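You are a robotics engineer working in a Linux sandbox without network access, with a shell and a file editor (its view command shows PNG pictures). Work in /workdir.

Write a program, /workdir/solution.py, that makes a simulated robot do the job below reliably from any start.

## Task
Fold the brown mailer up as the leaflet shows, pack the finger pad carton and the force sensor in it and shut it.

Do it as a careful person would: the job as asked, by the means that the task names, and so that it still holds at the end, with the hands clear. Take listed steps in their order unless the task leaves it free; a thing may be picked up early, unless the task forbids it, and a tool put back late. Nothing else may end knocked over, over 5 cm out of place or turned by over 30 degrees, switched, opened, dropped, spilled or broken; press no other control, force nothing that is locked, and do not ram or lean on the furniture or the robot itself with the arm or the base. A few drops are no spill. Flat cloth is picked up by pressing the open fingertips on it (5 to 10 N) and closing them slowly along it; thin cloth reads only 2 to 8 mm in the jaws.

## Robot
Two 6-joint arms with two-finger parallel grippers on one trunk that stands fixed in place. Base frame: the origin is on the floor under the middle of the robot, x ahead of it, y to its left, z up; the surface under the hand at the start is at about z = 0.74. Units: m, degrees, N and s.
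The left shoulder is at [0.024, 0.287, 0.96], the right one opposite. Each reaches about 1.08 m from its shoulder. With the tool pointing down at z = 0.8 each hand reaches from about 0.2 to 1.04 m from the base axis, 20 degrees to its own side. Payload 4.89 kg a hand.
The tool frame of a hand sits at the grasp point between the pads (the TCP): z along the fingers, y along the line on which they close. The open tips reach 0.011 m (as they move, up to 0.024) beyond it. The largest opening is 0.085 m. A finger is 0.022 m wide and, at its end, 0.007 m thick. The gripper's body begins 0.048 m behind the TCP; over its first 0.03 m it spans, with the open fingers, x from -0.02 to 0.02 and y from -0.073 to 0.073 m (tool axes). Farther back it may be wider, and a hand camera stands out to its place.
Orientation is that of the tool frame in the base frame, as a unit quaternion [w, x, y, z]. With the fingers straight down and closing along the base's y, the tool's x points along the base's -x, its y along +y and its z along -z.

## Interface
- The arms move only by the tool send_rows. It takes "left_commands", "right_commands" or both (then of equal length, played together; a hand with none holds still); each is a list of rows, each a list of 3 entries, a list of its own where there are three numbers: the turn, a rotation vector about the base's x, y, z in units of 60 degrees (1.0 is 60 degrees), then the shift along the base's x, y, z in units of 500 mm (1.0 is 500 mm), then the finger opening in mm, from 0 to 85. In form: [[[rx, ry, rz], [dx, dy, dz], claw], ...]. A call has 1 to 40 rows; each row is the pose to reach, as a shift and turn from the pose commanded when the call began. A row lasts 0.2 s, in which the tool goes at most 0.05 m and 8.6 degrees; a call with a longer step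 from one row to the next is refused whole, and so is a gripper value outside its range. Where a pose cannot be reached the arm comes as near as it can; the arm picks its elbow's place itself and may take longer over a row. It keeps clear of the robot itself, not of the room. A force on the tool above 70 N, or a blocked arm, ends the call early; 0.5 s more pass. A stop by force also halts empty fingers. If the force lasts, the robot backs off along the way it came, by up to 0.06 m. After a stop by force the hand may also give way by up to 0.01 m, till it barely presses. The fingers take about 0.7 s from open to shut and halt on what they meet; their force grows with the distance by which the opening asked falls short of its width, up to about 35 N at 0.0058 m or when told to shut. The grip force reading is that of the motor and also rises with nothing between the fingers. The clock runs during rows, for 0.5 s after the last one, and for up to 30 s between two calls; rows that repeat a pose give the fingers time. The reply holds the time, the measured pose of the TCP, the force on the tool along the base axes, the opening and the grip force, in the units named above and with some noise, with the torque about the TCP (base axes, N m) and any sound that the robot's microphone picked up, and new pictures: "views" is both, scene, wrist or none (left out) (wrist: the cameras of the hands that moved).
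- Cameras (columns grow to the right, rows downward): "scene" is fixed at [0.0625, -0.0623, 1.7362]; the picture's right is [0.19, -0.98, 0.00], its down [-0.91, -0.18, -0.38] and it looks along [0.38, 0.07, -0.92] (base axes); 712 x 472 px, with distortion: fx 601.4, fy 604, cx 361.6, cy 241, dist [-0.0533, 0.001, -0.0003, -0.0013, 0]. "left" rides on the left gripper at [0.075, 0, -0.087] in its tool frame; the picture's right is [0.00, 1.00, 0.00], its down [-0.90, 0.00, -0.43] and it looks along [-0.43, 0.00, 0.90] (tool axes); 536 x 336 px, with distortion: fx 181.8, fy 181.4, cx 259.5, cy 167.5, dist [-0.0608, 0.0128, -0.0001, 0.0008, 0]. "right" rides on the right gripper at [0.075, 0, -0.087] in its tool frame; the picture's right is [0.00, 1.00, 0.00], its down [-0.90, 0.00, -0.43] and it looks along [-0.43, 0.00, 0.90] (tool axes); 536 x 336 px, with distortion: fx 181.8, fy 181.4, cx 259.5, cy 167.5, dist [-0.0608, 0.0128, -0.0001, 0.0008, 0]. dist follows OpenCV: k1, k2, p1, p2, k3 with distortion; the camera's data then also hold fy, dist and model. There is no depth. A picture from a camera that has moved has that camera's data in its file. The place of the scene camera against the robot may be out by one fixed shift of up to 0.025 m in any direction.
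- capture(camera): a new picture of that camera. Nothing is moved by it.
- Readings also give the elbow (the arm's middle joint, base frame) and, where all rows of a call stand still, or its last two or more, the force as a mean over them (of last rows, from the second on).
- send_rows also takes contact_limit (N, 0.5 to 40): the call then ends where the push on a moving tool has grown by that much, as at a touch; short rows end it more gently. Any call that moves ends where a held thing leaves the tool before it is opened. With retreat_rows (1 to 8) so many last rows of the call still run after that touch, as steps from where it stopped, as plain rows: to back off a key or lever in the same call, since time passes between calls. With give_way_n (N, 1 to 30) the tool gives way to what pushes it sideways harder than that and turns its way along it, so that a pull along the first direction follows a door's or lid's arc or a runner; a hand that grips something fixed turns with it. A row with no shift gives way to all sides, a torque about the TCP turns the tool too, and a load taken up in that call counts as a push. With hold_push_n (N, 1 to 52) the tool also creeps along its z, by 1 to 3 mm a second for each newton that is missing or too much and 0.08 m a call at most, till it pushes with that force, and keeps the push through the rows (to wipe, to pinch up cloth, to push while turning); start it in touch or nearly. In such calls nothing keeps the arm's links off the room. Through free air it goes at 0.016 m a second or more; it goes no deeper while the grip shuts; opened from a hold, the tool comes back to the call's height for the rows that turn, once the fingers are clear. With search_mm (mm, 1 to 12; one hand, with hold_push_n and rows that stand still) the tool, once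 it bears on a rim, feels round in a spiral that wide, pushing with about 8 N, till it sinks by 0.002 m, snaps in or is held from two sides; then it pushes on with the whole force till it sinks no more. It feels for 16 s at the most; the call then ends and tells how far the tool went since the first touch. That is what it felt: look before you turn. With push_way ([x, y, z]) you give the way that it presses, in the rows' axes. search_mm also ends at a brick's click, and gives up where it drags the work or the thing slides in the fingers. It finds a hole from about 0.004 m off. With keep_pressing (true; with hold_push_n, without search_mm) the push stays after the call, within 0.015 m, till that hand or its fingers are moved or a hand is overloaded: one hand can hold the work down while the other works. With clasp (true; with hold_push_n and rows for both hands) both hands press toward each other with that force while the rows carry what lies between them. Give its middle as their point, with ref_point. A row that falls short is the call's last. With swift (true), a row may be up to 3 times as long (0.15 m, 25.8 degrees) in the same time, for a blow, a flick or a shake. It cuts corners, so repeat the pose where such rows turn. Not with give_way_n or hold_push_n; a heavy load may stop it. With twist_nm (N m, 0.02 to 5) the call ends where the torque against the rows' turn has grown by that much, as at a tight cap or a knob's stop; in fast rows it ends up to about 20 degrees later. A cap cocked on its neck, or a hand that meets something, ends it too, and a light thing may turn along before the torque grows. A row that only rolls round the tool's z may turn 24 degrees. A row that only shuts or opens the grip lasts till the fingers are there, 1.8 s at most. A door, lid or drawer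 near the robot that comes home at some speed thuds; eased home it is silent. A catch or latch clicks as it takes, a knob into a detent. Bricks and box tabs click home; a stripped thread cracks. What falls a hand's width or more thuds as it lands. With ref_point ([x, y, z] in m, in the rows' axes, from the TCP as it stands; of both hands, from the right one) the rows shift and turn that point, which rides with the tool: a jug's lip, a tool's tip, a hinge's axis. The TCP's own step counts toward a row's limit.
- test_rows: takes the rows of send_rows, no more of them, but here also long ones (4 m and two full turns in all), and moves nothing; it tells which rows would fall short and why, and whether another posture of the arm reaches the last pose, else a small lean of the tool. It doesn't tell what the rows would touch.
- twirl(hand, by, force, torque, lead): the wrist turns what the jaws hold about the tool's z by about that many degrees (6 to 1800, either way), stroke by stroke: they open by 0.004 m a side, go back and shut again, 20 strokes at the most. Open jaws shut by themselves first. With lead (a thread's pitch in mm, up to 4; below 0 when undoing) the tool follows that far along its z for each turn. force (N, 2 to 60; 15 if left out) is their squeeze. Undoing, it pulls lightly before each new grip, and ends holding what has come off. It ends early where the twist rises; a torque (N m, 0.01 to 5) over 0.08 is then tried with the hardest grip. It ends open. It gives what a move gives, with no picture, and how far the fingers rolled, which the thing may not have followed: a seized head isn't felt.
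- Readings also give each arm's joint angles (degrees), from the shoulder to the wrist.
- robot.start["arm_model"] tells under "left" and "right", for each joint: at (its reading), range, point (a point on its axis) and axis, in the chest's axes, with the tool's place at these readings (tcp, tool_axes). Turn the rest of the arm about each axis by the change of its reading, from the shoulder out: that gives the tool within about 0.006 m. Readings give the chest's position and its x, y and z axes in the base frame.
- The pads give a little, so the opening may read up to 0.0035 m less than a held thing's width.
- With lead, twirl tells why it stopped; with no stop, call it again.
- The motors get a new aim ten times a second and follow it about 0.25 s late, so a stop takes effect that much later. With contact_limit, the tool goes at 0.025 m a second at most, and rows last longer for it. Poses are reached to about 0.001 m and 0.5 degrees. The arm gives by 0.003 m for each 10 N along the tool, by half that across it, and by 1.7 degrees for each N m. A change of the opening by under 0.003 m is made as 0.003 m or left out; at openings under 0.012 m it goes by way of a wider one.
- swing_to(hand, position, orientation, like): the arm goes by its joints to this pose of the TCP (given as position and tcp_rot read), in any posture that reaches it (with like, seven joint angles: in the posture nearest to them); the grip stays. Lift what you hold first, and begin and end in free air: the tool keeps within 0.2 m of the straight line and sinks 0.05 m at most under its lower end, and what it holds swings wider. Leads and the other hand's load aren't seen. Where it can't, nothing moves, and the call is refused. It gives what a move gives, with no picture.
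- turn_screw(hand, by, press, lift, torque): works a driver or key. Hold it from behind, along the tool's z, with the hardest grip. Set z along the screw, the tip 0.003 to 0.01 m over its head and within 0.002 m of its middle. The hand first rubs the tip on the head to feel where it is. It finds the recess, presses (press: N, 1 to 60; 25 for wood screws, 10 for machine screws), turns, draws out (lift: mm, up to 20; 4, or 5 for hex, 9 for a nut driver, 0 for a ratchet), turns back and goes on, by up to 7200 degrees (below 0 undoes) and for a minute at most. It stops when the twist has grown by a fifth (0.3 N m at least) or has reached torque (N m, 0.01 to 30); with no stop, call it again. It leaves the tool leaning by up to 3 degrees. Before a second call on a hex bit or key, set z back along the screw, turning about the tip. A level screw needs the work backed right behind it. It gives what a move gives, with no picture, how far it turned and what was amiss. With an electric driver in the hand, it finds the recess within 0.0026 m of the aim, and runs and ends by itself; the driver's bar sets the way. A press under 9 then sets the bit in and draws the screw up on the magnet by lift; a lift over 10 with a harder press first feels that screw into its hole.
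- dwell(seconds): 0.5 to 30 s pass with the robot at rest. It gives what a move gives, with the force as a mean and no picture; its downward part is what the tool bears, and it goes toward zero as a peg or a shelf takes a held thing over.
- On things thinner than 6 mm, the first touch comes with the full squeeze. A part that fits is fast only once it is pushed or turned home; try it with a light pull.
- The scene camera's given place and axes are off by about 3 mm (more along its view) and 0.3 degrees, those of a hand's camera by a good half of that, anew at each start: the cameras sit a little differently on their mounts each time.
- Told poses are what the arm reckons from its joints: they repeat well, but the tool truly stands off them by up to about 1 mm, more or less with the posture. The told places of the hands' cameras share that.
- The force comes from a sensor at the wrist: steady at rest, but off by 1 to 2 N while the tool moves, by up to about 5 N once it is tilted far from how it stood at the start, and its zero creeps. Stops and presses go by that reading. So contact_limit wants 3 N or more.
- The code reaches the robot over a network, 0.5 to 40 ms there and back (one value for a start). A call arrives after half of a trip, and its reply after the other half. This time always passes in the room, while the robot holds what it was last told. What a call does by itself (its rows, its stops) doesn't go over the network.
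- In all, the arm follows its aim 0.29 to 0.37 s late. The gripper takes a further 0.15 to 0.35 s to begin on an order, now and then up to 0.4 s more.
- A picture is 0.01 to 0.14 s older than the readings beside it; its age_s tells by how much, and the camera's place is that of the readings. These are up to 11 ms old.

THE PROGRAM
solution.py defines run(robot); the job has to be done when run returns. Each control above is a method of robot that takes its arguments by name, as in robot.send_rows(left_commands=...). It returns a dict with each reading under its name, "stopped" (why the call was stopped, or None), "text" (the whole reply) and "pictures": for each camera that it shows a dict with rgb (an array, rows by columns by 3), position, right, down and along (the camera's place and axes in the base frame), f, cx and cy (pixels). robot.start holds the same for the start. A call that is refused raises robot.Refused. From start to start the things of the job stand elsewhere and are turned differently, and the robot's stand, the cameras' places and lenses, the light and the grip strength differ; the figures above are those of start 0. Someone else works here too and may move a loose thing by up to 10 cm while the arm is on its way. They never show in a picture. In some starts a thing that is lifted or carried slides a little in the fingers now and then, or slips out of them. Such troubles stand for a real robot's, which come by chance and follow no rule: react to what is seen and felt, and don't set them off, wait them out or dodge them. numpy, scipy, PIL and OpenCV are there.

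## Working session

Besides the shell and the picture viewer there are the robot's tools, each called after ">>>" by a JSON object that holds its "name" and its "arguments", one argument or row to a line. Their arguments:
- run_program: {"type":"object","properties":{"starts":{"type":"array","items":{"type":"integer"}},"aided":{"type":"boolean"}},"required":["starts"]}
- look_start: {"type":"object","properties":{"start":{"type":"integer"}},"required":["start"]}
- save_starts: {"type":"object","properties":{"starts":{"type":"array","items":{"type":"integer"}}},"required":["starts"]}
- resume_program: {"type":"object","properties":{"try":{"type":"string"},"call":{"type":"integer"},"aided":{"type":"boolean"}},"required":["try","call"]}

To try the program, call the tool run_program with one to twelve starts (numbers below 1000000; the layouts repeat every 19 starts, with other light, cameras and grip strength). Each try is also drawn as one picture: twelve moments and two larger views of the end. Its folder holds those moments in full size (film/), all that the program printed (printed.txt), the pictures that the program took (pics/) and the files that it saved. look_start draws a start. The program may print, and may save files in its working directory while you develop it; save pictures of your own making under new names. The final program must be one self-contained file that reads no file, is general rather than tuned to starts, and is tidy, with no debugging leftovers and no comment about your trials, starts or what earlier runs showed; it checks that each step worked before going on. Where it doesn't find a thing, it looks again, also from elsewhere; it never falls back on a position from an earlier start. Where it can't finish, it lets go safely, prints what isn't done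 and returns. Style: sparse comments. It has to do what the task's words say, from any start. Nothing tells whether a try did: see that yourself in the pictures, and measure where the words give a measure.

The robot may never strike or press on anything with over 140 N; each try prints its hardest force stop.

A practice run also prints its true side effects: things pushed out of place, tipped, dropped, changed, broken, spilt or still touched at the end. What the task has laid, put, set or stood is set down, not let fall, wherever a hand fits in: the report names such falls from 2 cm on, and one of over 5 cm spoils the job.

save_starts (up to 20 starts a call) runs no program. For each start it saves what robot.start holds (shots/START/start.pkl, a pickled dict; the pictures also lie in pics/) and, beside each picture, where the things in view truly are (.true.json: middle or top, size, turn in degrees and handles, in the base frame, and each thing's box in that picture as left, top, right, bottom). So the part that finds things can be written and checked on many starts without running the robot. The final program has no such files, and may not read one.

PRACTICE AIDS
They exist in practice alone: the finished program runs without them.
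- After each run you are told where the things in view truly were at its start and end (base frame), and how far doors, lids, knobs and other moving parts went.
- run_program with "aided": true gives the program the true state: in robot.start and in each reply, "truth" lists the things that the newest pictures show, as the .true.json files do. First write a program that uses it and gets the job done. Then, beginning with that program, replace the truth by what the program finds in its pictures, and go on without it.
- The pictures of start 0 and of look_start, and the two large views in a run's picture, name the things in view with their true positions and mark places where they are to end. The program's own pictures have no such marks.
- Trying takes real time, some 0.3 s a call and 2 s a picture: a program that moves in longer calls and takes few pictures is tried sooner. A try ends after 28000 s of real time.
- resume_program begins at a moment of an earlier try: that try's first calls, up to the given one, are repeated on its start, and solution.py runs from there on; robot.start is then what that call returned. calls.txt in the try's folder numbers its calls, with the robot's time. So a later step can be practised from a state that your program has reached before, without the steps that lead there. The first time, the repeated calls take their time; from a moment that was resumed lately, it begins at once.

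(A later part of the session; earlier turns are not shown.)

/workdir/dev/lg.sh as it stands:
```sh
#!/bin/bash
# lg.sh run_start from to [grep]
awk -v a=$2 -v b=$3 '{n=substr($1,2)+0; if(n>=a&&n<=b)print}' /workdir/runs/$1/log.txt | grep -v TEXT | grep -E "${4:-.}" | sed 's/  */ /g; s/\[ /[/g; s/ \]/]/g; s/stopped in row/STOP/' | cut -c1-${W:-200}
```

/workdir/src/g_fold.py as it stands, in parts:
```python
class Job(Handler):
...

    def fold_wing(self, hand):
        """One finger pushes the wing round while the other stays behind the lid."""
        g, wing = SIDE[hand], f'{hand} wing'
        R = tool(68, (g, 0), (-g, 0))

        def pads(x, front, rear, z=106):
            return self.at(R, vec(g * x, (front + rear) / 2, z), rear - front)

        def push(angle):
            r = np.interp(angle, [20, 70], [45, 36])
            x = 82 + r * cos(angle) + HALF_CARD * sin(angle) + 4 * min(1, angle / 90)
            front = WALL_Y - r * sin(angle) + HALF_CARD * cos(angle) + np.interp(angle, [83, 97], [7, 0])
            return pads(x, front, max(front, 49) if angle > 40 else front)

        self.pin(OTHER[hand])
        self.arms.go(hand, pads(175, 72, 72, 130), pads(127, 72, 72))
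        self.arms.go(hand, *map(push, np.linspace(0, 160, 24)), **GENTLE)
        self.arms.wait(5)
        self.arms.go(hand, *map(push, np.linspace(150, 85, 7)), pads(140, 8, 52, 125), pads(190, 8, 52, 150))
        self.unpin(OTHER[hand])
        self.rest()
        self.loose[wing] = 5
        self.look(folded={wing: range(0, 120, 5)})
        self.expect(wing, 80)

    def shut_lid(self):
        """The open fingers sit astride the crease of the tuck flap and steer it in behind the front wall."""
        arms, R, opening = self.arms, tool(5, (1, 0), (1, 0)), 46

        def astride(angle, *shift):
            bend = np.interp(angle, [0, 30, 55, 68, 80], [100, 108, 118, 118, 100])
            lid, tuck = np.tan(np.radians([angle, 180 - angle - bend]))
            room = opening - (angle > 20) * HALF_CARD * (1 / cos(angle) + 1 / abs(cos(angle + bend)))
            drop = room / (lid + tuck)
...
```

```bash
cd /workdir && W=230 dev/lg.sh 044_start1 195 295 | grep -v "^\[[0-9]* [0-9]*s\] *> " | cut -c1-250
```

```text
[195 349s] fold_ears 1044 s 3 l [-149.7 14.3 96.7] o0.0 F[-5.1 1.3 -0.9] r [27.9 -48.2 37.7] o2.9 F[0.5 0.7 -0.8] 
[197 349s] look left scene [419.8 -3.2 -91.] fw=88.6 bw=67.7 l=0.6 t=-0.1 lfe=85.0 lbe=85.0 agree 0.69 doubt [0.3 0.3 0.1 0.4 0.6 1. 1.] fits 1 | ERR [0.7 -0.5 -0.3] z0 t0 bw=67.6 fw=87.7 lbe=85.4 lfe=91.4
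[197 349s] ear left front ear [-125. -598.]
[197 349s] ear left back ear [-628. -1126.]
[198 352s] free_front 909 s 8 l [-149.3 14. 96.6] o0.0 F[-4.8 1.1 -0.7] r [28.8 -59.9 122.2] o34.8 F[1.2 0.4 -1.2] 
[199 356s] rest 685 s 18 l [-239.5 -10.1 175.2] o0.0 F[-2.3 -0.3 -1.] r [239.8 -10.7 175.1] o0.0 F[0.5 0.8 -1.] 
[202 356s] look [420. -3.2 -91.2] fw=82.2 bw=67.4 l=0.8 t=0.2 lfe=85.0 lbe=85.0 agree 0.61 doubt [0.2 0.2 0.1 0.3 0.5 1. 1.] fits 1 | ERR [0.4 -0.8 -0.3] z-0 t0 lbe=85.4 lfe=91.4
[203 360s] grip_front 900 s 15 l [-28. -56.6 77.1] o34.8 F[-1.9 0.4 0.2] r [239.7 -10. 175.1] o0.0 F[0.7 -0.1 -0.9] 
[204 362s] grip_front 901 s 1 l [-28.7 -50.9 38.6] o34.8 F[-2.4 0.5 -0.9] r [239.7 -9.8 175.1] o0.0 F[0.9 0.2 -0.9] 
[205 363s] grip_card 895 s 2 l [-27.5 -50.4 37.6] o2.9 F[-1.6 0.8 -0.8] r [239.7 -9.8 175.1] o0.0 F[0.9 0.3 -0.5] 
[206 364s] hold_front 906 s 2 l [-28. -46.9 37.6] o2.9 F[-1.9 0.4 0.9] r [239.7 -9.9 175.1] o0.0 F[1. 0.1 -1.] 
[207 369s] fold_ear 1030 s 19 l [-27.8 -47.1 37.8] o2.9 F[-1.5 -0.7 0.7] r [109.6 -73.3 21.7] o0.0 F[1. 0.5 -0.6] 
[208 374s] fold_ear 1032 s 23 l [-28.1 -47.4 37.8] o2.9 F[-2.8 1.8 -0.3] r [65.2 -26.8 22.5] o0.0 F[2.3 -1.2 -1.1] 
[209 380s] fold_ear 1033 d l [-28. -47.3 37.7] o2.9 F[-2.6 1.4 -0.3] r [65.2 -26.7 22.4] o0.0 F[2.1 -0.8 -1.3] 
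[210 382s] fold_ear 1034 s 8 l [-28. -47.1 37.7] o2.9 F[-1.5 0.8 -1.] r [149.7 -15.3 34.7] o0.0 F[1.1 1. -1.6] 
[211 385s] fold_ear 1030 s 10 l [-32.5 -49.2 38.1] o4.4 F[-7. 13.4 2.5] r [115.7 74.7 25.7] o0.0 F[5.1 -17.1 7.9] 
[212 390s] fold_ear 1032 s 23 l [-28.1 -47.1 37.8] o2.9 F[-1. 0.9 -0.1] r [64.1 29.5 22.] o0.0 F[0.7 -0.5 -1.2] 
[213 395s] fold_ear 1033 d l [-28.1 -47.1 37.7] o2.9 F[-1.2 0.3 -0.7] r [64.1 29.5 22.] o0.0 F[0.7 -0.2 -1.1] 
[214 398s] fold_ear 1034 s 8 l [-27.9 -47.2 37.7] o2.9 F[-1.6 0.2 -0.9] r [149.7 14.2 35.4] o0.0 F[1.3 1.1 -2.1] 
[215 399s] fold_ears 1044 s 3 l [-27.9 -47.3 37.6] o2.9 F[-2.3 0.4 -0.4] r [149.6 14.1 97.7] o0.0 F[1.3 0.5 -2.3] 
[217 399s] look right scene [420.7 -2.1 -91.2] fw=89.0 bw=67.8 l=0.6 t=0.2 lfe=85.0 lbe=85.0 rfe=85.0 rbe=85.0 agree 0.57 doubt [0.3 0.3 0.1 0.5 0.6 1.1 1.] fits 1 | ERR [-0. -0.1 -0.2] z0 t0 bw=68.3 fw=87.8 lbe=85.3 lfe=91.4 rbe=
[217 399s] ear right front ear [-58. -515.]
[217 399s] ear right back ear [-538. -1031.]
[218 402s] free_front 909 s 8 l [-28.3 -58.8 121.8] o34.8 F[-2.1 0.6 -0.2] r [150.6 13.5 97.5] o0.0 F[1. 0.6 -2.2] 
[219 406s] rest 685 s 18 l [-240. -9.3 175.4] o0.0 F[-2.1 -0.1 -1.] r [240.4 -9.8 174.6] o0.0 F[0.8 0.8 -1.7] 
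[222 406s] look [422. -1.6 -91.3] fw=82.4 bw=68.0 l=0.8 t=0.2 lfe=85.0 lbe=85.0 rfe=85.0 rbe=85.0 agree 0.63 doubt [0.1 0.3 0.1 0.3 0.5 0.9 1.] fits 1 | ERR [0.2 -1.3 -0.2] z-0 t0 lbe=85.3 lfe=91.4 rbe=82.8 rfe=92.5
[223 408s] roll_side 1082 s 6 l [-239.5 -10.7 175.4] o0.0 F[-1.7 0.3 -0.3] r [249.7 1. 11.2] o0.0 F[1.7 0.3 -1.3] 
[224 412s] grip_front 900 s 15 l [-28.5 -56.3 77.3] o34.8 F[-1.9 0.4 -0.7] r [250.1 -0.3 10.9] o0.0 F[1.3 0.4 -1.2] 
[225 414s] grip_front 901 s 1 l [-28.5 -51. 38.3] o34.8 F[-1.8 0.2 -0.8] r [250.1 -0.2 10.8] o0.0 F[1.2 0.3 -1.1] 
[226 415s] grip_card 895 s 2 l [-28.1 -50.8 37.3] o2.9 F[-1.6 0.2 -0.3] r [250.1 -0.2 10.8] o0.0 F[1.2 0.7 -1.] 
[227 417s] roll_side 1084 s 4 l [-27.9 -51.2 87.6] o2.9 F[-2.5 0.8 -1.9] r [250. -0.2 10.8] o0.0 F[1.2 0.5 -1.] 
[228 419s] roll_side 1085 s 1 l [-27.8 -51. 87.8] o2.9 F[-2.6 1. -1.7] r [211.4 -0. 10.8] o0.0 F[1.4 -0.3 -1.3] 
[229 420s] roll_side 1086 s 4 l [-28.2 -47.5 37.9] o2.9 F[-1.9 0.7 -0.2] r [211.5 0.1 10.6] o0.0 F[1. 0.1 -2.] 
[230 427s] roll_side 1087 s 13 l [-28.2 -47.3 38.1] o2.9 F[-1. 0.4 -0.5] r [108.6 1.3 106.] o0.0 F[1.2 -0.4 -2.2] 
[231 431s] roll_side 1089 s 12 l [-28.2 -47.3 37.9] o2.9 F[-1.6 0.8 -0.3] r [49.2 0.3 69.5] o0.0 F[-0.3 0.3 1.1] 
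[232 433s] roll_side 1090 s 4 l [-28. -47.3 38.] o2.9 F[-1.1 0.9 -0.7] r [79.2 0.4 69.7] o60.8 F[0.3 0.8 0.8] 
[233 435s] roll_side 1091 s 10 l [-27.9 -47.5 37.8] o2.9 F[-1.7 0. -0.4] r [81.8 0.5 26.5] o36.4 F[0.4 1.2 0.8] 
[234 436s] roll_side 1094 s 3 l [-27.6 -47.2 38.1] o2.9 F[-2.1 -1.3 0.4] r [84.1 0.3 25.8] o25.6 F[-0.3 2.5 -0.6] 
[235 438s] roll_side 1094 s 3 l [-26.2 -47.2 38.3] o3.2 F[0.1 -5.3 -0.6] r [85.1 0.6 26.6] o20.8 F[-1.5 6.1 -0.3] 
[236 439s] roll_side 1097 s 3 l [-26.4 -47.2 37.7] o2.9 F[0.5 -6.5 -1.1] r [87.6 0.9 26.7] o15.2 F[-1.5 6.7 0.6] 
[237 440s] roll_side 1097 s 3 l [-27.7 -47.3 37.7] o2.9 F[-0.7 -2.7 -1.4] r [89.3 0.8 26.5] o9.2 F[-0.6 3.6 1.7] 
[238 442s] roll_side 1098 s 1 l [-27.7 -47.3 37.7] o2.9 F[0. -3.1 -1.9] r [89.2 1.7 15.8] o9.6 F[-2. 1.1 20.9] heard: click
[239 444s] roll_side 1099 s 4 l [-28.2 -47.5 37.9] o2.9 F[-2.1 0.4 -1.] r [87.9 0.6 25.9] o19.6 F[0. -0.6 -1.1] 
[240 445s] roll_side 1102 s 4 l [-28.2 -47.4 37.9] o2.9 F[-1.7 0.5 -1.1] r [90.3 0.3 84.9] o29.6 F[0.5 0.5 -1.1] 
[241 451s] push_upright 1128 s 24 l [-28.2 -47.5 37.9] o2.9 F[-1.9 0.5 -1.3] r [74.9 80.2 29.9] o0.0 F[1.2 -0.3 -1.2] 
[242 453s] push_upright 1129 s 10 l [-29.1 -51.3 38.3] o3.6 F[-12.3 7.1 1.3] r [77.8 58.8 44.7] o0.0 F[12.6 -7. -3.7] 
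[243 458s] push_upright 1130 s 22 l [-27.8 -47.7 37.9] o2.9 F[-1.7 -0.1 -0.9] r [170. -4.1 120.1] o0.0 F[1. -0.1 -1.2] 
[244 460s] roll_side 1107 s 3 l [-27.9 -47.8 37.9] o2.9 F[-1.9 0.1 -1.1] r [88. -0.1 85.] o0.0 F[0.1 -0.3 -0.5] 
[245 461s] roll_side 1108 s 1 l [-27.8 -47.8 37.9] o2.9 F[-2. -0.1 -0.9] r [87.9 0.6 72.2] o0.0 F[0.2 0.2 -0.7] 
[246 464s] roll_side 1109 s 12 l [-28. -48.1 37.8] o2.9 F[-2.6 0.3 -1.4] r [87.5 2.9 67.6] o0.0 F[1.4 0.2 19.3] 
[247 465s] roll_side 1110 s 2 l [-27.9 -47.6 37.8] o2.9 F[-2.1 0.1 -1.3] r [87.8 -0. 98.2] o0.0 F[0.7 0.5 -1.] 
[248 468s] free_front 909 s 8 l [-28.2 -50.2 123.] o34.8 F[-2.5 0.1 -0.7] r [87.9 -0.1 98.2] o0.0 F[0.4 0.5 -1.1] 
[249 471s] rest 685 s 13 l [-240.6 -9.9 174.8] o0.0 F[-2.4 0. -0.8] r [239.8 -10.1 175.4] o0.0 F[0.7 0.6 -1.2] 
[252 471s] look [423.4 -1. -91.2] fw=87.9 bw=76.2 l=0.5 t=0.0 lfe=85.0 lbe=85.0 rfe=85.0 rbe=85.0 row=89.6 rwt=90.0 riw=90.0 agree 0.71 doubt [0.2 0.2 0.1 0.8 0.5 0.8 0.9 0.4] fits 1 | ERR [0.7 -1. -0.2] z-0 t0 lbe=85.2 lfe=91.3 r
[253 473s] roll_side 1082 s 6 l [-249.6 -0.3 11.] o0.0 F[-3.8 1.5 -0.6] r [240.5 -11.5 175.3] o0.0 F[0.5 0.2 -1.3] 
[254 476s] grip_front 900 s 14 l [-249.8 -0.2 11.1] o0.0 F[-4. 0.8 -1.9] r [28.9 -47.6 77.5] o34.8 F[0.6 0.4 -0.6] 
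[255 478s] grip_front 901 s 1 l [-249.8 -0.2 11.2] o0.0 F[-4.4 0.7 -1.8] r [28.6 -47.2 38.9] o34.8 F[0.6 0.4 -0.7] 
[256 480s] grip_card 895 s 2 l [-249.8 -0.2 11.1] o0.0 F[-4.3 0.8 -1.9] r [28.1 -47. 37.9] o2.9 F[1. 0.4 -0.5] 
[257 481s] roll_side 1084 s 4 l [-249.8 -0.1 11.1] o0.0 F[-4.2 0.8 -1.8] r [28.2 -46.8 87.8] o2.9 F[0.6 0.2 -1.9] 
[258 484s] roll_side 1085 s 1 l [-211. -0. 11.1] o0.0 F[-3.8 1. -0.4] r [28.1 -46.8 87.7] o2.9 F[0.5 0.2 -2.1] 
[259 485s] roll_side 1086 s 4 l [-211.1 -0. 11.1] o0.0 F[-4.1 1.1 -0.7] r [28.1 -47.3 37.7] o2.9 F[0.9 0.2 -0.8] 
[260 492s] roll_side 1087 s 13 l [-108.7 0.1 105.6] o0.0 F[-3.1 1.4 -1.9] r [28.8 -47.3 37.9] o2.9 F[0.6 0. -1.2] 
[261 496s] roll_side 1089 s 12 l [-49.6 0.4 70.4] o0.0 F[0.1 -0.2 1.5] r [28.8 -47.6 37.8] o2.9 F[0.8 -0.3 -1.2] 
[262 497s] roll_side 1090 s 4 l [-78.8 0.3 70.2] o60.5 F[0. -1.2 2.2] r [28.5 -47.4 37.8] o2.9 F[0.9 0.5 -1.] 
[263 500s] roll_side 1091 s 10 l [-81.7 0.1 26.4] o36.4 F[-1.3 0. 1.4] r [28.5 -47.5 37.8] o2.9 F[0.2 0.9 -0.9] 
[264 501s] roll_side 1094 s 3 l [-84.3 -0. 26.4] o25.2 F[-0.2 -0.8 0.6] r [28.4 -47.5 37.9] o2.9 F[0.5 1.6 -0.9] 
[265 503s] roll_side 1094 s 3 l [-86.4 0.5 25.9] o18.5 F[0.3 0. -0.3] r [28.8 -47.5 37.9] o2.9 F[0.3 -0.4 -1.] 
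[266 504s] roll_side 1097 s 3 l [-89.4 0.6 26.1] o13.3 F[-0.1 -1.8 -0.1] r [28.3 -47.4 37.7] o2.9 F[1.2 1.7 -1.7] 
[267 506s] roll_side 1097 s 3 l [-90.4 0.6 26.3] o9.2 F[0.3 0.7 -0.1] r [28.9 -47.5 38.] o2.9 F[0.1 -0.6 -0.5] 
[268 508s] roll_side 1098 s 1 l [-90.3 0.9 12.4] o9.2 F[-0.3 4. 12.5] r [28.8 -47.7 37.9] o2.9 F[-0.3 -0.1 -0.9] 
[269 510s] roll_side 1099 s 4 l [-87.8 0.2 26.5] o19.6 F[-0.7 0. -0.2] r [28.7 -47.4 37.9] o2.9 F[0.3 0.2 -0.7] 
[270 511s] roll_side 1097 s 3 l [-88.8 0. 26.8] o12.7 F[-0.5 0.1 -0.4] r [28.7 -47.4 37.9] o2.9 F[0.4 -0.1 -0.4] 
[271 512s] roll_side 1097 s 3 l [-90.3 0.6 26.5] o9.2 F[-0.1 0.3 -0.2] r [28.8 -47.4 37.9] o2.9 F[0.1 -0.4 -0.6] 
[272 514s] roll_side 1098 s 1 l [-90.3 1.3 23.8] o9.2 F[-0.2 0.9 0.] r [28.8 -47.2 38.3] o3.2 F[0.5 0. 0.6] STOP 1 (left hand): the force on the tool changed by as much as was asked; the c
[273 515s] roll_side 1099 s 4 l [-87.7 -1.4 27.1] o19.6 F[-0.1 0.2 -0.5] r [28.7 -47.3 37.9] o2.9 F[0.6 0.5 -1.2] 
[274 517s] roll_side 1097 s 3 l [-89.1 -0.9 27.2] o12.7 F[-0.2 -0.6 -0.4] r [28.7 -47.3 37.9] o2.9 F[0.9 0.4 -0.9] 
[275 518s] roll_side 1097 s 3 l [-90.3 -0.8 27.1] o9.2 F[1.2 0.3 0.2] r [28.9 -47.6 38.] o2.9 F[0.1 -0.9 -0.8] 
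[276 519s] roll_side 1098 s 1 l [-90.1 -0.3 12.4] o9.2 F[-0.3 3.4 8.6] r [29. -47.6 38.1] o2.9 F[0.2 -1.6 0.] 
[277 522s] roll_side 1099 s 4 l [-88.1 -0.9 27.7] o20.0 F[-0.4 -0.7 -1.3] r [28.3 -47.4 38.] o2.9 F[1.3 1.3 -0.6] 
[278 523s] roll_side 1097 s 3 l [-89.1 -1.4 27.3] o13.3 F[0.2 -0.5 -0.4] r [28.6 -47.5 38.] o2.9 F[0.4 1. -0.9] 
[279 525s] roll_side 1097 s 3 l [-90.3 -1.5 27.3] o9.2 F[0.1 1. -0.3] r [29. -47.6 38.] o2.9 F[-0.1 -1. -1.] 
[280 526s] roll_side 1098 s 1 l [-90.1 -0.5 14.7] o9.2 F[-0.7 5. 13.4] r [28.9 -47.7 38.1] o2.9 F[-0.2 -1.1 -0.9] 
[281 528s] roll_side 1099 s 4 l [-87.8 -1.6 27.4] o19.6 F[-1. 0.8 -0.2] r [28.7 -47.4 38.] o2.9 F[0.1 0.3 -0.9] 
[282 530s] roll_side 1102 s 4 l [-89.7 -1.1 86.3] o29.6 F[-0.6 -0.2 -0.8] r [28.7 -47.4 38.] o2.9 F[0.6 0.6 -0.8] 
[283 535s] push_upright 1128 s 24 l [-74.6 79.1 31.5] o0.0 F[-4.3 1.7 -1.] r [28.7 -47.4 38.] o2.9 F[0.9 0.4 -0.9] 
[284 538s] push_upright 1129 s 10 l [-75.3 53.8 46.2] o0.0 F[-1.1 1.9 -0.6] r [28.7 -48.1 37.7] o3.2 F[-1.7 -1.2 -0.7] 
[285 543s] push_upright 1130 s 22 l [-169.7 -6.2 121.5] o0.0 F[-1.4 0.7 -0.6] r [28.6 -47. 37.8] o2.9 F[0.4 0.4 -0.8] 
[286 544s] roll_side 1107 s 3 l [-87.5 -1.6 86.4] o0.0 F[-0.9 0.2 0.] r [28.7 -47. 37.8] o2.9 F[0.8 0.5 -0.6] 
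[287 545s] roll_side 1108 s 1 l [-87.7 -1.4 73.6] o0.0 F[0. 1.2 0.] r [28.5 -47. 37.8] o2.9 F[0.5 0.3 -0.4] 
[288 548s] roll_side 1109 s 12 l [-87.3 -0.1 66.9] o0.0 F[-1.2 0.6 19.] r [28.6 -47.1 37.8] o3.2 F[1.2 0. -0.7] 
[289 549s] roll_side 1110 s 2 l [-88.2 -1.6 98.] o0.0 F[-1.2 0.1 -0.5] r [28.4 -47.1 37.8] o2.9 F[0.3 0.2 -0.6] 
[290 552s] free_front 909 s 8 l [-88. -1.4 98.] o0.0 F[-1.1 0.4 -0.3] r [28.6 -49.8 122.8] o34.8 F[0.8 0.2 -1.3] 
[291 555s] rest 685 s 13 l [-239.6 -9.4 175.6] o0.0 F[-2.2 0.5 -0.7] r [240.8 -9.1 175.6] o0.0 F[0.8 0.9 -0.8] 
[294 555s] look [424.4 -1.5 -91.1] fw=88.0 bw=90.1 l=0.4 t=-0.3 lfe=85.0 lbe=85.0 rfe=85.0 rbe=85.0 row=89.6 rwt=90.0 riw=90.0 low=48.4 lwt=90.0 liw=90.0 agree 0.64 doubt [0.2 0.2 0.1 0.5 0.8 0.8 0.5] fits 1 | ERR [0.7 -1.5 -0.1] 
[294 555s] STUCK roll_side: the left outer wall stands at 48 degrees [424.4 -1.5 -91.1] fw=88.0 bw=90.1 l=0.4 t=-0.3 lfe=85.0 lbe=85.0 rfe=85.0 rbe=85.0 row=89.6 rwt=90.0 riw=90.0 low=48.4 lwt=90.0 liw=90.0 | ERR [0.7 -1.5 -0.1] z
[295 556s] rest 685 s 2 l [-240. -9.8 175.6] o0.0 F[-2.3 0.4 -0.3] r [240.8 -9.6 174.6] o0.0 F[0.1 0.5 -0.8] 
```

```bash
cd /workdir && grep -h "\] ear" runs/044_start*/log.txt | cut -c1-80 | awk '{printf "%s %s %s %s %s %s %s; ", $4,$5,$7,$8,$9,$10,$11} NR%4==0{print ""}'
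```

```text
left front [ -99. -559.]  ; left back [ -591. -1068.]  ; right front [-112. -573.]   ; right back [ -786. -1337.]  ; 
left front [-125. -598.]   ; left back [ -628. -1126.]  ; right front [ -58. -515.]  ; right back [ -538. -1031.]  ; 
left front [-101. -547.]   ; left back [ -618. -1070.]  ; right front [ -89. -544.]  ; right back [ -702. -1249.]  ; 
left front [-100. -546.]   ; left back [-485. -948.]   ; right front [ -97. -574.]  ; right back [ -538. -1071.]  ; 
left front [-110. -562.]   ; left back [ -542. -1054.]  ; right front [ -81. -536.]  ; right back [ -649. -1127.]  ; 
left front [ -92. -533.]  ; left back [-565. -999.]   ; right front [ -79. -510.]  ; right back [-469. -925.]   ; 
```

```bash
cd /workdir && for s in 0 1 2 7 8 14; do echo "== $s"; awk '/> roll_side/{f=1} /> pack/{f=0} f' runs/044_start$s/log.txt | grep -E "roll_side 1098|push_upright 1129|roll_side 1109|\] look" | head -12 | sed 's/  */ /g; s/\[ /[/g; s/ \]/]/g; s/stopped in row.*heard/STOP heard/; s/stopped in row.*/STOP/; s/look.*| ERR/ERR/; s/roll_side //; s/push_upright //' | cut -c1-190; done
```

```text
== 0
[157 340s] 1098 s 1 l [-28.2 -47.8 37.9] o2.7 F[0.4 0.3 -0.6] r [89.8 1. 13.3] o9.2 F[-0.9 -3.6 15.5] heard: click
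[161 352s] 1129 s 10 l [-29.1 -51.2 37.7] o3.2 F[-10. 5.7 1.4] r [77.2 57.5 44.1] o0.0 F[10.5 -5.5 -0.6] 
[165 363s] 1109 s 12 l [-28. -48. 37.7] o2.7 F[-0.3 -0.1 -0.8] r [87.1 1.5 66.2] o0.0 F[-1.5 -1. 21.3] 
[171 370s] ERR [-0.7 -1.6 -0.2] z-0 t0 lbe=85.8 lfe=91.3 rbe=89.4 rfe=89.4 riw=84.9 row=89.6 rwt=94.4
[187 410s] 1098 s 1 l [-90.6 1. 12.5] o9.2 F[0.2 3.5 13.4] r [28.4 -48. 38.2] o3.2 F[-1.2 -4. 0.6] heard: click
[192 420s] 1109 s 12 l [-87.3 1. 66.2] o0.0 F[-1.1 -0.3 18.9] r [27.7 -47.6 37.9] o3.2 F[0.3 -1.2 0.4] 
[198 427s] ERR [-0.3 -1.5 -0.3] z-0 t0 bw=89.3 fw=89.0 lbe=89.4 lfe=89.4 liw=85.1 low=89.6 lwt=94.2 rbe=89.4 riw=85.2 row=89.6 rwt=94.1
== 1
[238 442s] 1098 s 1 l [-27.7 -47.3 37.7] o2.9 F[0. -3.1 -1.9] r [89.2 1.7 15.8] o9.6 F[-2. 1.1 20.9] heard: click
[242 453s] 1129 s 10 l [-29.1 -51.3 38.3] o3.6 F[-12.3 7.1 1.3] r [77.8 58.8 44.7] o0.0 F[12.6 -7. -3.7] 
[246 464s] 1109 s 12 l [-28. -48.1 37.8] o2.9 F[-2.6 0.3 -1.4] r [87.5 2.9 67.6] o0.0 F[1.4 0.2 19.3] 
[252 471s] ERR [0.7 -1. -0.2] z-0 t0 lbe=85.2 lfe=91.3 rbe=89.7 rfe=89.4 riw=99.1 row=89.5 rwt=80.2
[268 508s] 1098 s 1 l [-90.3 0.9 12.4] o9.2 F[-0.3 4. 12.5] r [28.8 -47.7 37.9] o2.9 F[-0.3 -0.1 -0.9] 
[272 514s] 1098 s 1 l [-90.3 1.3 23.8] o9.2 F[-0.2 0.9 0.] r [28.8 -47.2 38.3] o3.2 F[0.5 0. 0.6] STOP
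[276 519s] 1098 s 1 l [-90.1 -0.3 12.4] o9.2 F[-0.3 3.4 8.6] r [29. -47.6 38.1] o2.9 F[0.2 -1.6 0.] 
[280 526s] 1098 s 1 l [-90.1 -0.5 14.7] o9.2 F[-0.7 5. 13.4] r [28.9 -47.7 38.1] o2.9 F[-0.2 -1.1 -0.9] 
[284 538s] 1129 s 10 l [-75.3 53.8 46.2] o0.0 F[-1.1 1.9 -0.6] r [28.7 -48.1 37.7] o3.2 F[-1.7 -1.2 -0.7] 
[288 548s] 1109 s 12 l [-87.3 -0.1 66.9] o0.0 F[-1.2 0.6 19.] r [28.6 -47.1 37.8] o3.2 F[1.2 0. -0.7] 
[294 555s] ERR [0.7 -1.5 -0.1] z-0 t0 lbe=85.6 lfe=89.8 liw=65.4 low=49.8 lwt=44.8 rbe=89.4 riw=99.2 row=89.6 rwt=80.0
[298 556s] ERR [0.8 -1.4 -0.2] z-0 t0 lbe=85.6 lfe=89.8 liw=65.4 low=49.8 lwt=44.8 riw=99.2 row=89.6 rwt=80.0
== 2
[170 361s] 1098 s 1 l [-27.9 -47.1 37.1] o2.7 F[-0.4 -0.2 -2.] r [90. 0.8 19.5] o9.2 F[-4. -4. 30.4] heard: click
[174 373s] 1129 s 10 l [-29.1 -50.9 37.9] o3.2 F[-13.7 4.7 1.9] r [77.6 58.3 44.9] o0.0 F[11.8 -6.4 -2.1] 
[178 384s] 1109 s 12 l [-28.1 -47.4 37.2] o2.7 F[-2.5 -0.5 -2.] r [87.3 1.6 67.3] o0.0 F[1. -0.6 21.2] 
[184 391s] ERR [0.8 0.8 0.3] z-0 t0 lbe=84.7 lfe=91.6 rbe=89.4 rfe=89.4 riw=84.9 row=89.6 rwt=94.5
[201 430s] 1098 s 1 l [-89.4 0.6 13.5] o9.6 F[-1.3 0.8 15.7] r [27.5 -47.6 37.6] o2.7 F[-0.5 0.1 -0.6] heard: click
[206 439s] 1109 s 12 l [-87.6 0.7 66.7] o0.0 F[-1.5 -2. 20.6] r [27.6 -47.5 37.7] o2.7 F[0.2 0.1 0.4] 
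[212 446s] ERR [0.6 0.9 0.3] z-0 t0 bw=89.3 fw=89.1 lbe=89.4 lfe=89.4 liw=86.9 low=89.6 lwt=92.5 rbe=89.4 riw=85.2 row=89.6 rwt=94.2
== 7
[144 324s] 1098 s 1 l [-27.8 -47.9 37.9] o2.9 F[0.4 0.7 -0.7] r [90.3 1. 12.6] o9.2 F[1.2 -2.1 14.] heard: click
[148 336s] 1129 s 10 l [-29. -50.8 37.4] o3.6 F[-9.5 6.8 0.7] r [77.3 57.5 44.9] o0.0 F[12.6 -9.5 0.1] 
[152 347s] 1109 s 12 l [-27.9 -47.7 37.7] o3.2 F[-0.1 1. -0.7] r [87.6 2.5 67.4] o0.0 F[2.6 -1.7 21.9] 
[158 354s] ERR [-0.9 0.4 0.2] z-0 t0 lbe=84.2 lfe=90.9 rbe=89.4 rfe=89.4 riw=100.8 row=89.6 rwt=78.4
[174 394s] 1098 s 1 l [-90.1 1.2 11.9] o9.2 F[0. 0.9 12.6] r [27.8 -48.2 37.9] o2.9 F[1.8 -1.3 -0.1] heard: click
[179 404s] 1109 s 12 l [-87. 1.2 66.8] o0.0 F[-0.6 0.6 18.] r [27.8 -48.2 37.8] o3.2 F[2.5 -1.1 0.] 
[185 411s] ERR [-1.1 0.3 0.2] z-0 t0 bw=89.3 fw=89.0 lbe=89.4 lfe=89.4 liw=84.5 low=89.6 lwt=94.8 rbe=89.4 riw=100.8 row=89.7 rwt=78.4
== 8
[206 399s] 1098 s 1 l [-26.8 -46.9 38.1] o3.1 F[1.5 1.5 -1.6] r [90.1 0.7 14.] o9.7 F[-0.6 -5.8 20.5] heard: click
[210 411s] 1129 s 10 l [-27.5 -50.9 38.2] o3.5 F[-10.7 6.1 1.2] r [76.2 57.8 43.7] o0.0 F[11. -4.9 -2.1] 
[214 422s] 1109 s 12 l [-25.9 -47.1 37.9] o3.1 F[0.3 -1.8 -1.5] r [85.3 2. 67.] o0.0 F[2.2 1.4 20.3] 
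[220 429s] ERR [-0.4 -0.5 0.] z-0 t0 lbe=85.1 lfe=90.1 rbe=89.4 rfe=89.4 riw=101.5 row=89.7 rwt=77.7
[236 465s] 1098 s 1 l [-89.8 1.7 11.9] o9.4 F[-2.4 3.3 11.4] r [28.3 -48.2 37.9] o3.1 F[-0.3 -1.5 0.9] heard: click
[241 474s] 1109 s 12 l [-84.3 2.3 64.9] o0.0 F[-1.2 -4.8 20.8] r [27.7 -48.1 38.] o3.1 F[1. 2.2 1.5] 
[247 482s] ERR [-0.5 -0.5 -0.] z-0 t0 bw=89.3 fw=89.0 lbe=89.4 lfe=89.4 liw=84.6 low=89.6 lwt=94.8 rbe=89.4 riw=101.5 row=89.7 rwt=77.7
== 14
[169 346s] 1098 s 1 l [-28.3 -47.8 38.8] o2.9 F[1.2 3. 4.6] r [90. 1.3 16.6] o9.1 F[1.6 -1.9 0.] STOP
[173 353s] 1098 s 1 l [-27.9 -48. 37.8] o3.2 F[2.1 1.7 1.2] r [90.3 -0.2 12.5] o9.7 F[1.3 -1.2 10.5] 
[177 364s] 1129 s 10 l [-29. -50.6 37.9] o4.4 F[-6.6 6.6 3.7] r [77. 56.6 46.2] o0.0 F[7.7 -5.4 -1.4] 
[181 375s] 1109 s 12 l [-28.1 -48.3 37.7] o3.2 F[1.8 1.6 0.9] r [87.7 1.4 67.5] o0.0 F[2.4 -1.5 19.8] 
[187 382s] ERR [-0.4 -0.4 -0.1] z-0 t0 lbe=84.1 lfe=92.3 rbe=89.6 rfe=89.3 riw=97.6 row=89.5 rwt=81.6
[203 418s] 1098 s 1 l [-90.1 1.1 14.1] o9.1 F[-0.4 3.2 16.9] r [28. -47.9 37.6] o3.2 F[0.5 -0.4 -0.9] 
[207 426s] 1098 s 1 l [-90.2 0.9 11.4] o9.1 F[0.2 2.5 10.7] r [28. -47.8 37.6] o3.2 F[0.2 -0.5 -0.4] 
[211 434s] 1098 s 1 l [-89.8 1. 11.7] o9.1 F[0.8 3.1 10.6] r [28.1 -47.9 37.6] o3.2 F[0. -1. -0.1] 
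[215 441s] 1098 s 1 l [-89.8 0.1 7.1] o9.1 F[0.3 1.2 1.3] r [28.3 -47.8 37.6] o2.9 F[0.4 -1. 0.3] 
[219 453s] 1129 s 10 l [-76.4 57.1 44.9] o0.0 F[12.3 8. 1.5] r [29. -50.8 37.2] o3.6 F[-7.6 -4. 0.9] 
[223 463s] 1109 s 12 l [-87.4 2.3 66.5] o0.0 F[2.7 -0.6 19.4] r [27.7 -48.2 37.6] o2.9 F[0.2 0.8 -0.2] heard: click
[229 470s] ERR [-0.6 -0.9 -0.2] z-0 t0 bw=89.3 fw=89.0 lbe=89.4 lfe=89.4 liw=84.8 low=89.6 lwt=94.5 rbe=89.4 riw=98.7 row=89.6 rwt=80.5
```

```bash
cd /workdir && for s in 8 7 2 14; do echo "== $s"; awk '/> fold_tuck/{f=1} f' runs/044_start$s/log.txt | grep -E "shut_lid 12[0-9][0-9]|\] look" | head -12 | sed 's/  */ /g; s/\[ /[/g; s/ \]/]/g; s/stopped in row \([0-9]*\).*/STOP\1/; s/look.*| ERR/ERR/; s/shut_lid //; s/ .[bf]e=[0-9.]*//g; s/ .ow=[0-9.]*//g' | cut -c1-170; done
```

```text
== 8
[310 562s] ERR [-0.3 -0.4 -0.1] z-0 t0 bw=90.0 fw=89.4 liw=84.8 lwt=94.5 riw=101.4 rwt=77.8 tf=46.4
[324 600s] ERR [-0.5 -0.4 -0.1] z-0 t0 bw=90.6 fw=89.5 liw=84.9 llw=92.6 lwt=94.4 riw=95.6 rwt=83.7 tf=46.0
[338 638s] ERR [-0.3 -0.7 -0.2] z-0 t0 bw=89.8 fw=89.5 liw=85.0 llw=92.6 lwt=94.3 riw=95.7 rlw=89.7 rwt=83.6 tf=44.9
[343 652s] 1268 s 20 l [-98.6 -7.8 63.6] o0.0 F[-5.9 0.3 30.8] r [0. 35.5 206.] o46.8 F[-0.3 -0.7 1.2] 
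[344 655s] 1270 s 2 l [-98.6 -7.7 63.5] o0.0 F[-5.3 1.2 30.7] r [0.4 31.6 145.6] o46.4 F[0. -0.3 0.9] 
[345 658s] 1271 s 13 l [-98.7 -7.6 63.5] o0.0 F[-4.2 2.3 31.5] r [0.4 7. 130.3] o47.6 F[5.5 -0.5 1.8] STOP9
[351 668s] ERR [-0.5 -0.3 -0.1] z-0 t0 bw=91.2 fw=89.5 liw=85.1 llw=92.5 lwt=94.2 l=1.6 riw=96.0 rlw=89.7 rwt=83.3 tf=35.3
[359 678s] ERR [-0.6 -0.1 -0.] z0 t0 bw=90.5 fw=89.5 liw=85.4 llw=92.5 lwt=94.0 riw=96.1 rlw=89.6 rwt=83.2 tf=35.4
[364 684s] ERR [-0.6 -0.4 -0.1] z-0 t0 bw=90.4 fw=89.5 liw=85.4 llw=92.5 lwt=94.0 riw=96.1 rlw=89.6 rwt=83.2 tf=35.2
[369 699s] 1268 s 20 l [-99.4 -7. 63.5] o0.0 F[-5.9 -0.8 30.6] r [0.3 33.3 206.7] o46.0 F[-1.4 0.2 1.] 
[370 702s] 1270 s 2 l [-99.4 -6.8 63.5] o0.0 F[-5.3 0.1 30.4] r [0.4 29.7 146.4] o45.6 F[-0.1 -0.2 1.] 
[371 704s] 1271 s 13 l [-99.4 -6.6 63.5] o0.0 F[-5.8 1.6 29.5] r [-0.1 7.2 130.3] o46.8 F[5.2 -1. 2.7] STOP9
== 7
[246 494s] ERR [-1. -0.3 0.3] z-0 t0 bw=90.0 fw=89.4 liw=84.8 lwt=94.5 riw=100.7 rwt=78.5 tf=45.8
[260 532s] ERR [-1. 0. 0.2] z-0 t0 bw=90.4 fw=89.5 liw=84.9 llw=92.6 lwt=94.4 riw=95.9 rwt=83.5 tf=45.5
[274 572s] ERR [-1.3 0.2 -0.] z-0 t0 bw=90.1 fw=89.5 liw=85.1 llw=92.5 lwt=94.3 riw=95.9 rlw=92.5 rwt=83.4 tf=45.4
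[279 587s] 1268 s 20 l [-99.4 -7.8 63.7] o0.0 F[-4.1 0.3 29.3] r [-0. 35. 206.4] o46.0 F[0.3 -0.3 0.3] 
[280 590s] 1270 s 2 l [-99.4 -7.7 63.7] o0.0 F[-3.7 0.6 29.1] r [-0.4 31.2 147.7] o46.4 F[-0.5 -0.2 4.1] 
[281 594s] 1271 s 13 l [-99.4 -7.5 63.7] o0.0 F[-3.1 0.7 28.9] r [-0.2 -6.8 97.] o47.3 F[-0.9 -0.1 5.9] 
[282 597s] 1272 s 12 l [-99.5 -7.4 63.6] o0.0 F[-2.9 0.7 28.9] r [-0.3 -14.2 83.] o47.5 F[0.6 -0.8 8.1] 
[283 598s] 1273 s 5 l [-99.6 -7.2 63.6] o0.0 F[-2.5 0.6 29.1] r [-0. -30. 81.5] o46.0 F[1.7 0.4 0.5] STOP2
[284 600s] 1273 s 4 l [-99.6 -7.1 63.6] o0.0 F[-2.2 0.3 28.8] r [-0.4 -51.6 70.3] o46.4 F[1.8 0.9 3.5] 
[285 603s] 1275 s 12 l [-99.6 -7. 63.6] o0.0 F[-2.1 0.6 28.6] r [-0.4 -51.9 64.4] o46.4 F[1.8 0.7 3.1] 
[286 606s] 1275 s 12 l [-99.7 -7. 63.6] o0.0 F[-1.9 0.8 28.6] r [-0.3 -50.5 61.8] o47.3 F[2.6 -1.8 11.8] 
[287 612s] 1276 d l [-99.7 -7. 63.6] o0.0 F[-1.9 0.8 28.7] r [-0.3 -50.5 61.8] o47.3 F[2.9 0.3 11.9] 
== 2
[324 567s] ERR [0.3 1. 0.5] z-0 t0 bw=90.0 fw=89.4 liw=87.0 lwt=92.3 riw=85.3 rwt=94.0 tf=46.9
[338 608s] ERR [0.7 0.8 0.1] z-0 t0 bw=90.2 fw=89.5 liw=87.5 llw=92.0 lwt=91.8 riw=85.2 rwt=94.1 tf=46.0
[352 646s] ERR [0.6 0.7 0.1] z-0 t0 bw=90.0 fw=89.5 liw=87.4 llw=91.9 lwt=91.9 riw=85.6 rlw=92.4 rwt=93.7 tf=46.0
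[357 660s] 1268 s 20 l [-99. -7.5 63.1] o0.0 F[-6.7 -0.1 29.9] r [0.3 34.7 205.9] o45.6 F[-0.2 -0.6 -0.1] 
[358 664s] 1270 s 2 l [-99.1 -7. 63.1] o0.0 F[-6.2 0. 29.8] r [0.1 29.8 147.2] o46.0 F[-1.1 0.2 3.4] 
[359 667s] 1271 s 13 l [-99.1 -6.8 63.1] o0.0 F[-5.3 -0.3 29.6] r [-0.4 -8.4 97.5] o47.2 F[-3.2 -0.8 7.7] 
[360 670s] 1272 s 12 l [-99.1 -6.6 63.1] o0.0 F[-4.6 -0.2 29.1] r [-0.2 -16.9 82.6] o47.2 F[-1.9 0.3 8.8] 
[361 672s] 1273 s 5 l [-99.1 -6.6 63.1] o0.0 F[-4.8 -0.4 29.4] r [0.4 -29.8 80.9] o45.6 F[1.2 -0.5 -0.3] STOP2
[362 674s] 1273 s 4 l [-99.1 -6.5 63.1] o0.0 F[-4.6 -0.3 29.7] r [0.1 -51.8 70.4] o46.0 F[1.6 0.2 2.2] 
[363 677s] 1275 s 12 l [-98.9 -6.5 63.2] o0.0 F[-4.4 -0.3 29.4] r [0.1 -52.1 63.8] o46.0 F[0.1 -0.3 4.3] 
[364 680s] 1275 s 12 l [-98.9 -6.3 63.3] o0.0 F[-4. -0.5 29.4] r [-0.1 -50.4 62.9] o46.7 F[1.8 -0.5 12.4] 
[365 685s] 1276 d l [-98.9 -6.3 63.3] o0.0 F[-3.7 -0.4 29.3] r [-0.1 -50.4 62.8] o46.7 F[1.7 -0.2 12.4] 
== 14
[290 546s] ERR [-0.5 -0.8 -0.2] z-0 t0 bw=90.2 fw=89.4 liw=85.0 lwt=94.4 riw=98.6 rwt=80.6 tf=45.7
[304 585s] ERR [-0.9 -0.6 -0.] z-0 t0 bw=90.2 fw=89.5 liw=85.5 llw=91.7 lwt=93.8 riw=91.8 rwt=87.5 tf=45.4
[318 625s] ERR [-0.8 -0.5 0.] z-0 t0 bw=90.4 fw=89.5 liw=85.4 llw=91.7 lwt=93.9 riw=92.0 rlw=91.7 rwt=87.3 tf=44.8
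[323 640s] 1268 s 20 l [-99.3 -7.8 63.5] o0.0 F[-1.1 0.7 29.3] r [0.7 35.2 206.1] o46.0 F[1.3 0.5 0.] 
[324 643s] 1270 s 2 l [-99.3 -7.7 63.5] o0.0 F[-0.6 0.8 29.2] r [1.2 30.8 148.] o46.4 F[-0.6 0.5 4.5] 
[325 646s] 1271 s 13 l [-99.3 -7.6 63.5] o0.0 F[-0.4 0.6 29.3] r [1.1 -7.8 97.] o47.1 F[-1.2 1.3 4.5] 
[326 649s] 1272 s 12 l [-99.3 -7.6 63.5] o0.0 F[0.1 0.5 28.6] r [0.9 -15.8 82.8] o46.7 F[0.1 0.1 8.8] 
[327 651s] 1273 s 5 l [-99.2 -7.5 63.4] o0.0 F[-0.1 0.5 29.3] r [1.3 -51.7 70.8] o45.6 F[2.3 1.1 2.2] 
[328 654s] 1275 s 12 l [-99.3 -7.4 63.5] o0.0 F[0. 0.2 29.5] r [1.4 -52.1 64.1] o45.6 F[2.4 0.8 2.5] 
[329 657s] 1275 s 12 l [-99.3 -7.5 63.5] o0.0 F[0.3 0.6 28.9] r [1.3 -50.1 61.9] o47.1 F[3.6 -0.1 12.1] 
[330 663s] 1276 d l [-99.3 -7.4 63.5] o0.0 F[0.2 0.6 29.1] r [1.2 -50.1 61.9] o47.1 F[3.6 0.2 11.9] 
[331 665s] 1277 s 4 l [-99.3 -7.4 63.5] o0.0 F[0. 0.2 28.9] r [0.2 -52.6 144.5] o45.2 F[1.3 0.3 -0.6] 
```

```bash
cd /workdir && ls runs/044_start8 runs/044_start8/film; ls runs/044_start8/pics | tail -20 | tr '\n' ' '
```

```text
runs/044_start8:
calls.txt
film
film.png
log.txt
pics
printed.txt
solution.py
states.txt

runs/044_start8/film:
00_0s.png
01_57s.png
02_108s.png
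03_191s.png
04_351s.png
05_454s.png
06_507s.png
07_599s.png
08_713s.png
09_759s.png
10_806s.png
11_852s.png
452_right.json 452_right.png 464_scene.json 464_scene.png 465_left.json 465_left.png 466_right.json 466_right.png 472_scene.json 472_scene.png 473_left.json 473_left.png 474_right.json 474_right.png 477_scene.json 477_scene.png 478_left.json 478_left.png 479_right.json 479_right.png 
```

```bash
cd /workdir && W=200 dev/lg.sh 044_start8 325 338 "fold_wing" | sed 's/fold_wing //' | head -12; W=200 dev/lg.sh 044_start7 261 274 "fold_wing" | sed 's/fold_wing //' | head; grep -c . runs/044_start8/calls.txt; sed -n 345,347p runs/044_start8/calls.txt | cut -c1-200
```

```text
[329 614s] 1241 s 19 l [-98.5 -7.9 63.5] o0.0 F[-4.5 0.4 28.9] r [127. 72.4 105.6] o0.0 F[0.8 1.4 -0.7] 
[330 621s] 1242 s 24 l [-98.6 -7.7 63.5] o0.0 F[-2.5 1.1 28.4] r [53. 41.6 105.5] o14.4 F[1.5 -0.4 -1.4] 
[331 626s] 1243 d l [-98.6 -7.5 63.7] o0.0 F[-2.7 0.6 30.4] r [53.1 41.2 105.7] o17.5 F[1. 0.4 -1.5] 
[332 629s] 1244 s 11 l [-98.4 -7.4 63.7] o0.0 F[-2.1 0.8 29.9] r [190. 29.9 149.8] o44.5 F[0.8 1. -0.8] 
[265 547s] 1241 s 19 l [-98.4 -8.1 63.8] o0.0 F[-5.3 3.5 31.2] r [126.8 71.8 107.] o0.0 F[3.2 -3.8 2.4] 
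[266 554s] 1242 s 24 l [-98.2 -7.8 63.8] o0.0 F[-4.1 3.1 30.7] r [52.4 40.9 106.9] o16.8 F[2.4 -4.1 1.5] 
[267 559s] 1243 d l [-98.2 -7.6 63.8] o0.0 F[-3.7 2.8 30.8] r [52.4 41. 106.9] o17.3 F[2.5 -4.3 1.7] 
[268 563s] 1244 s 11 l [-98.1 -7.5 63.8] o0.0 F[-3.2 2.4 30.4] r [189.9 30.5 150.3] o43.9 F[2.7 -2.8 2.3] 
453
345 657.8 s send_rows
346 660.5 s send_rows
347 663.1 s send_rows
```

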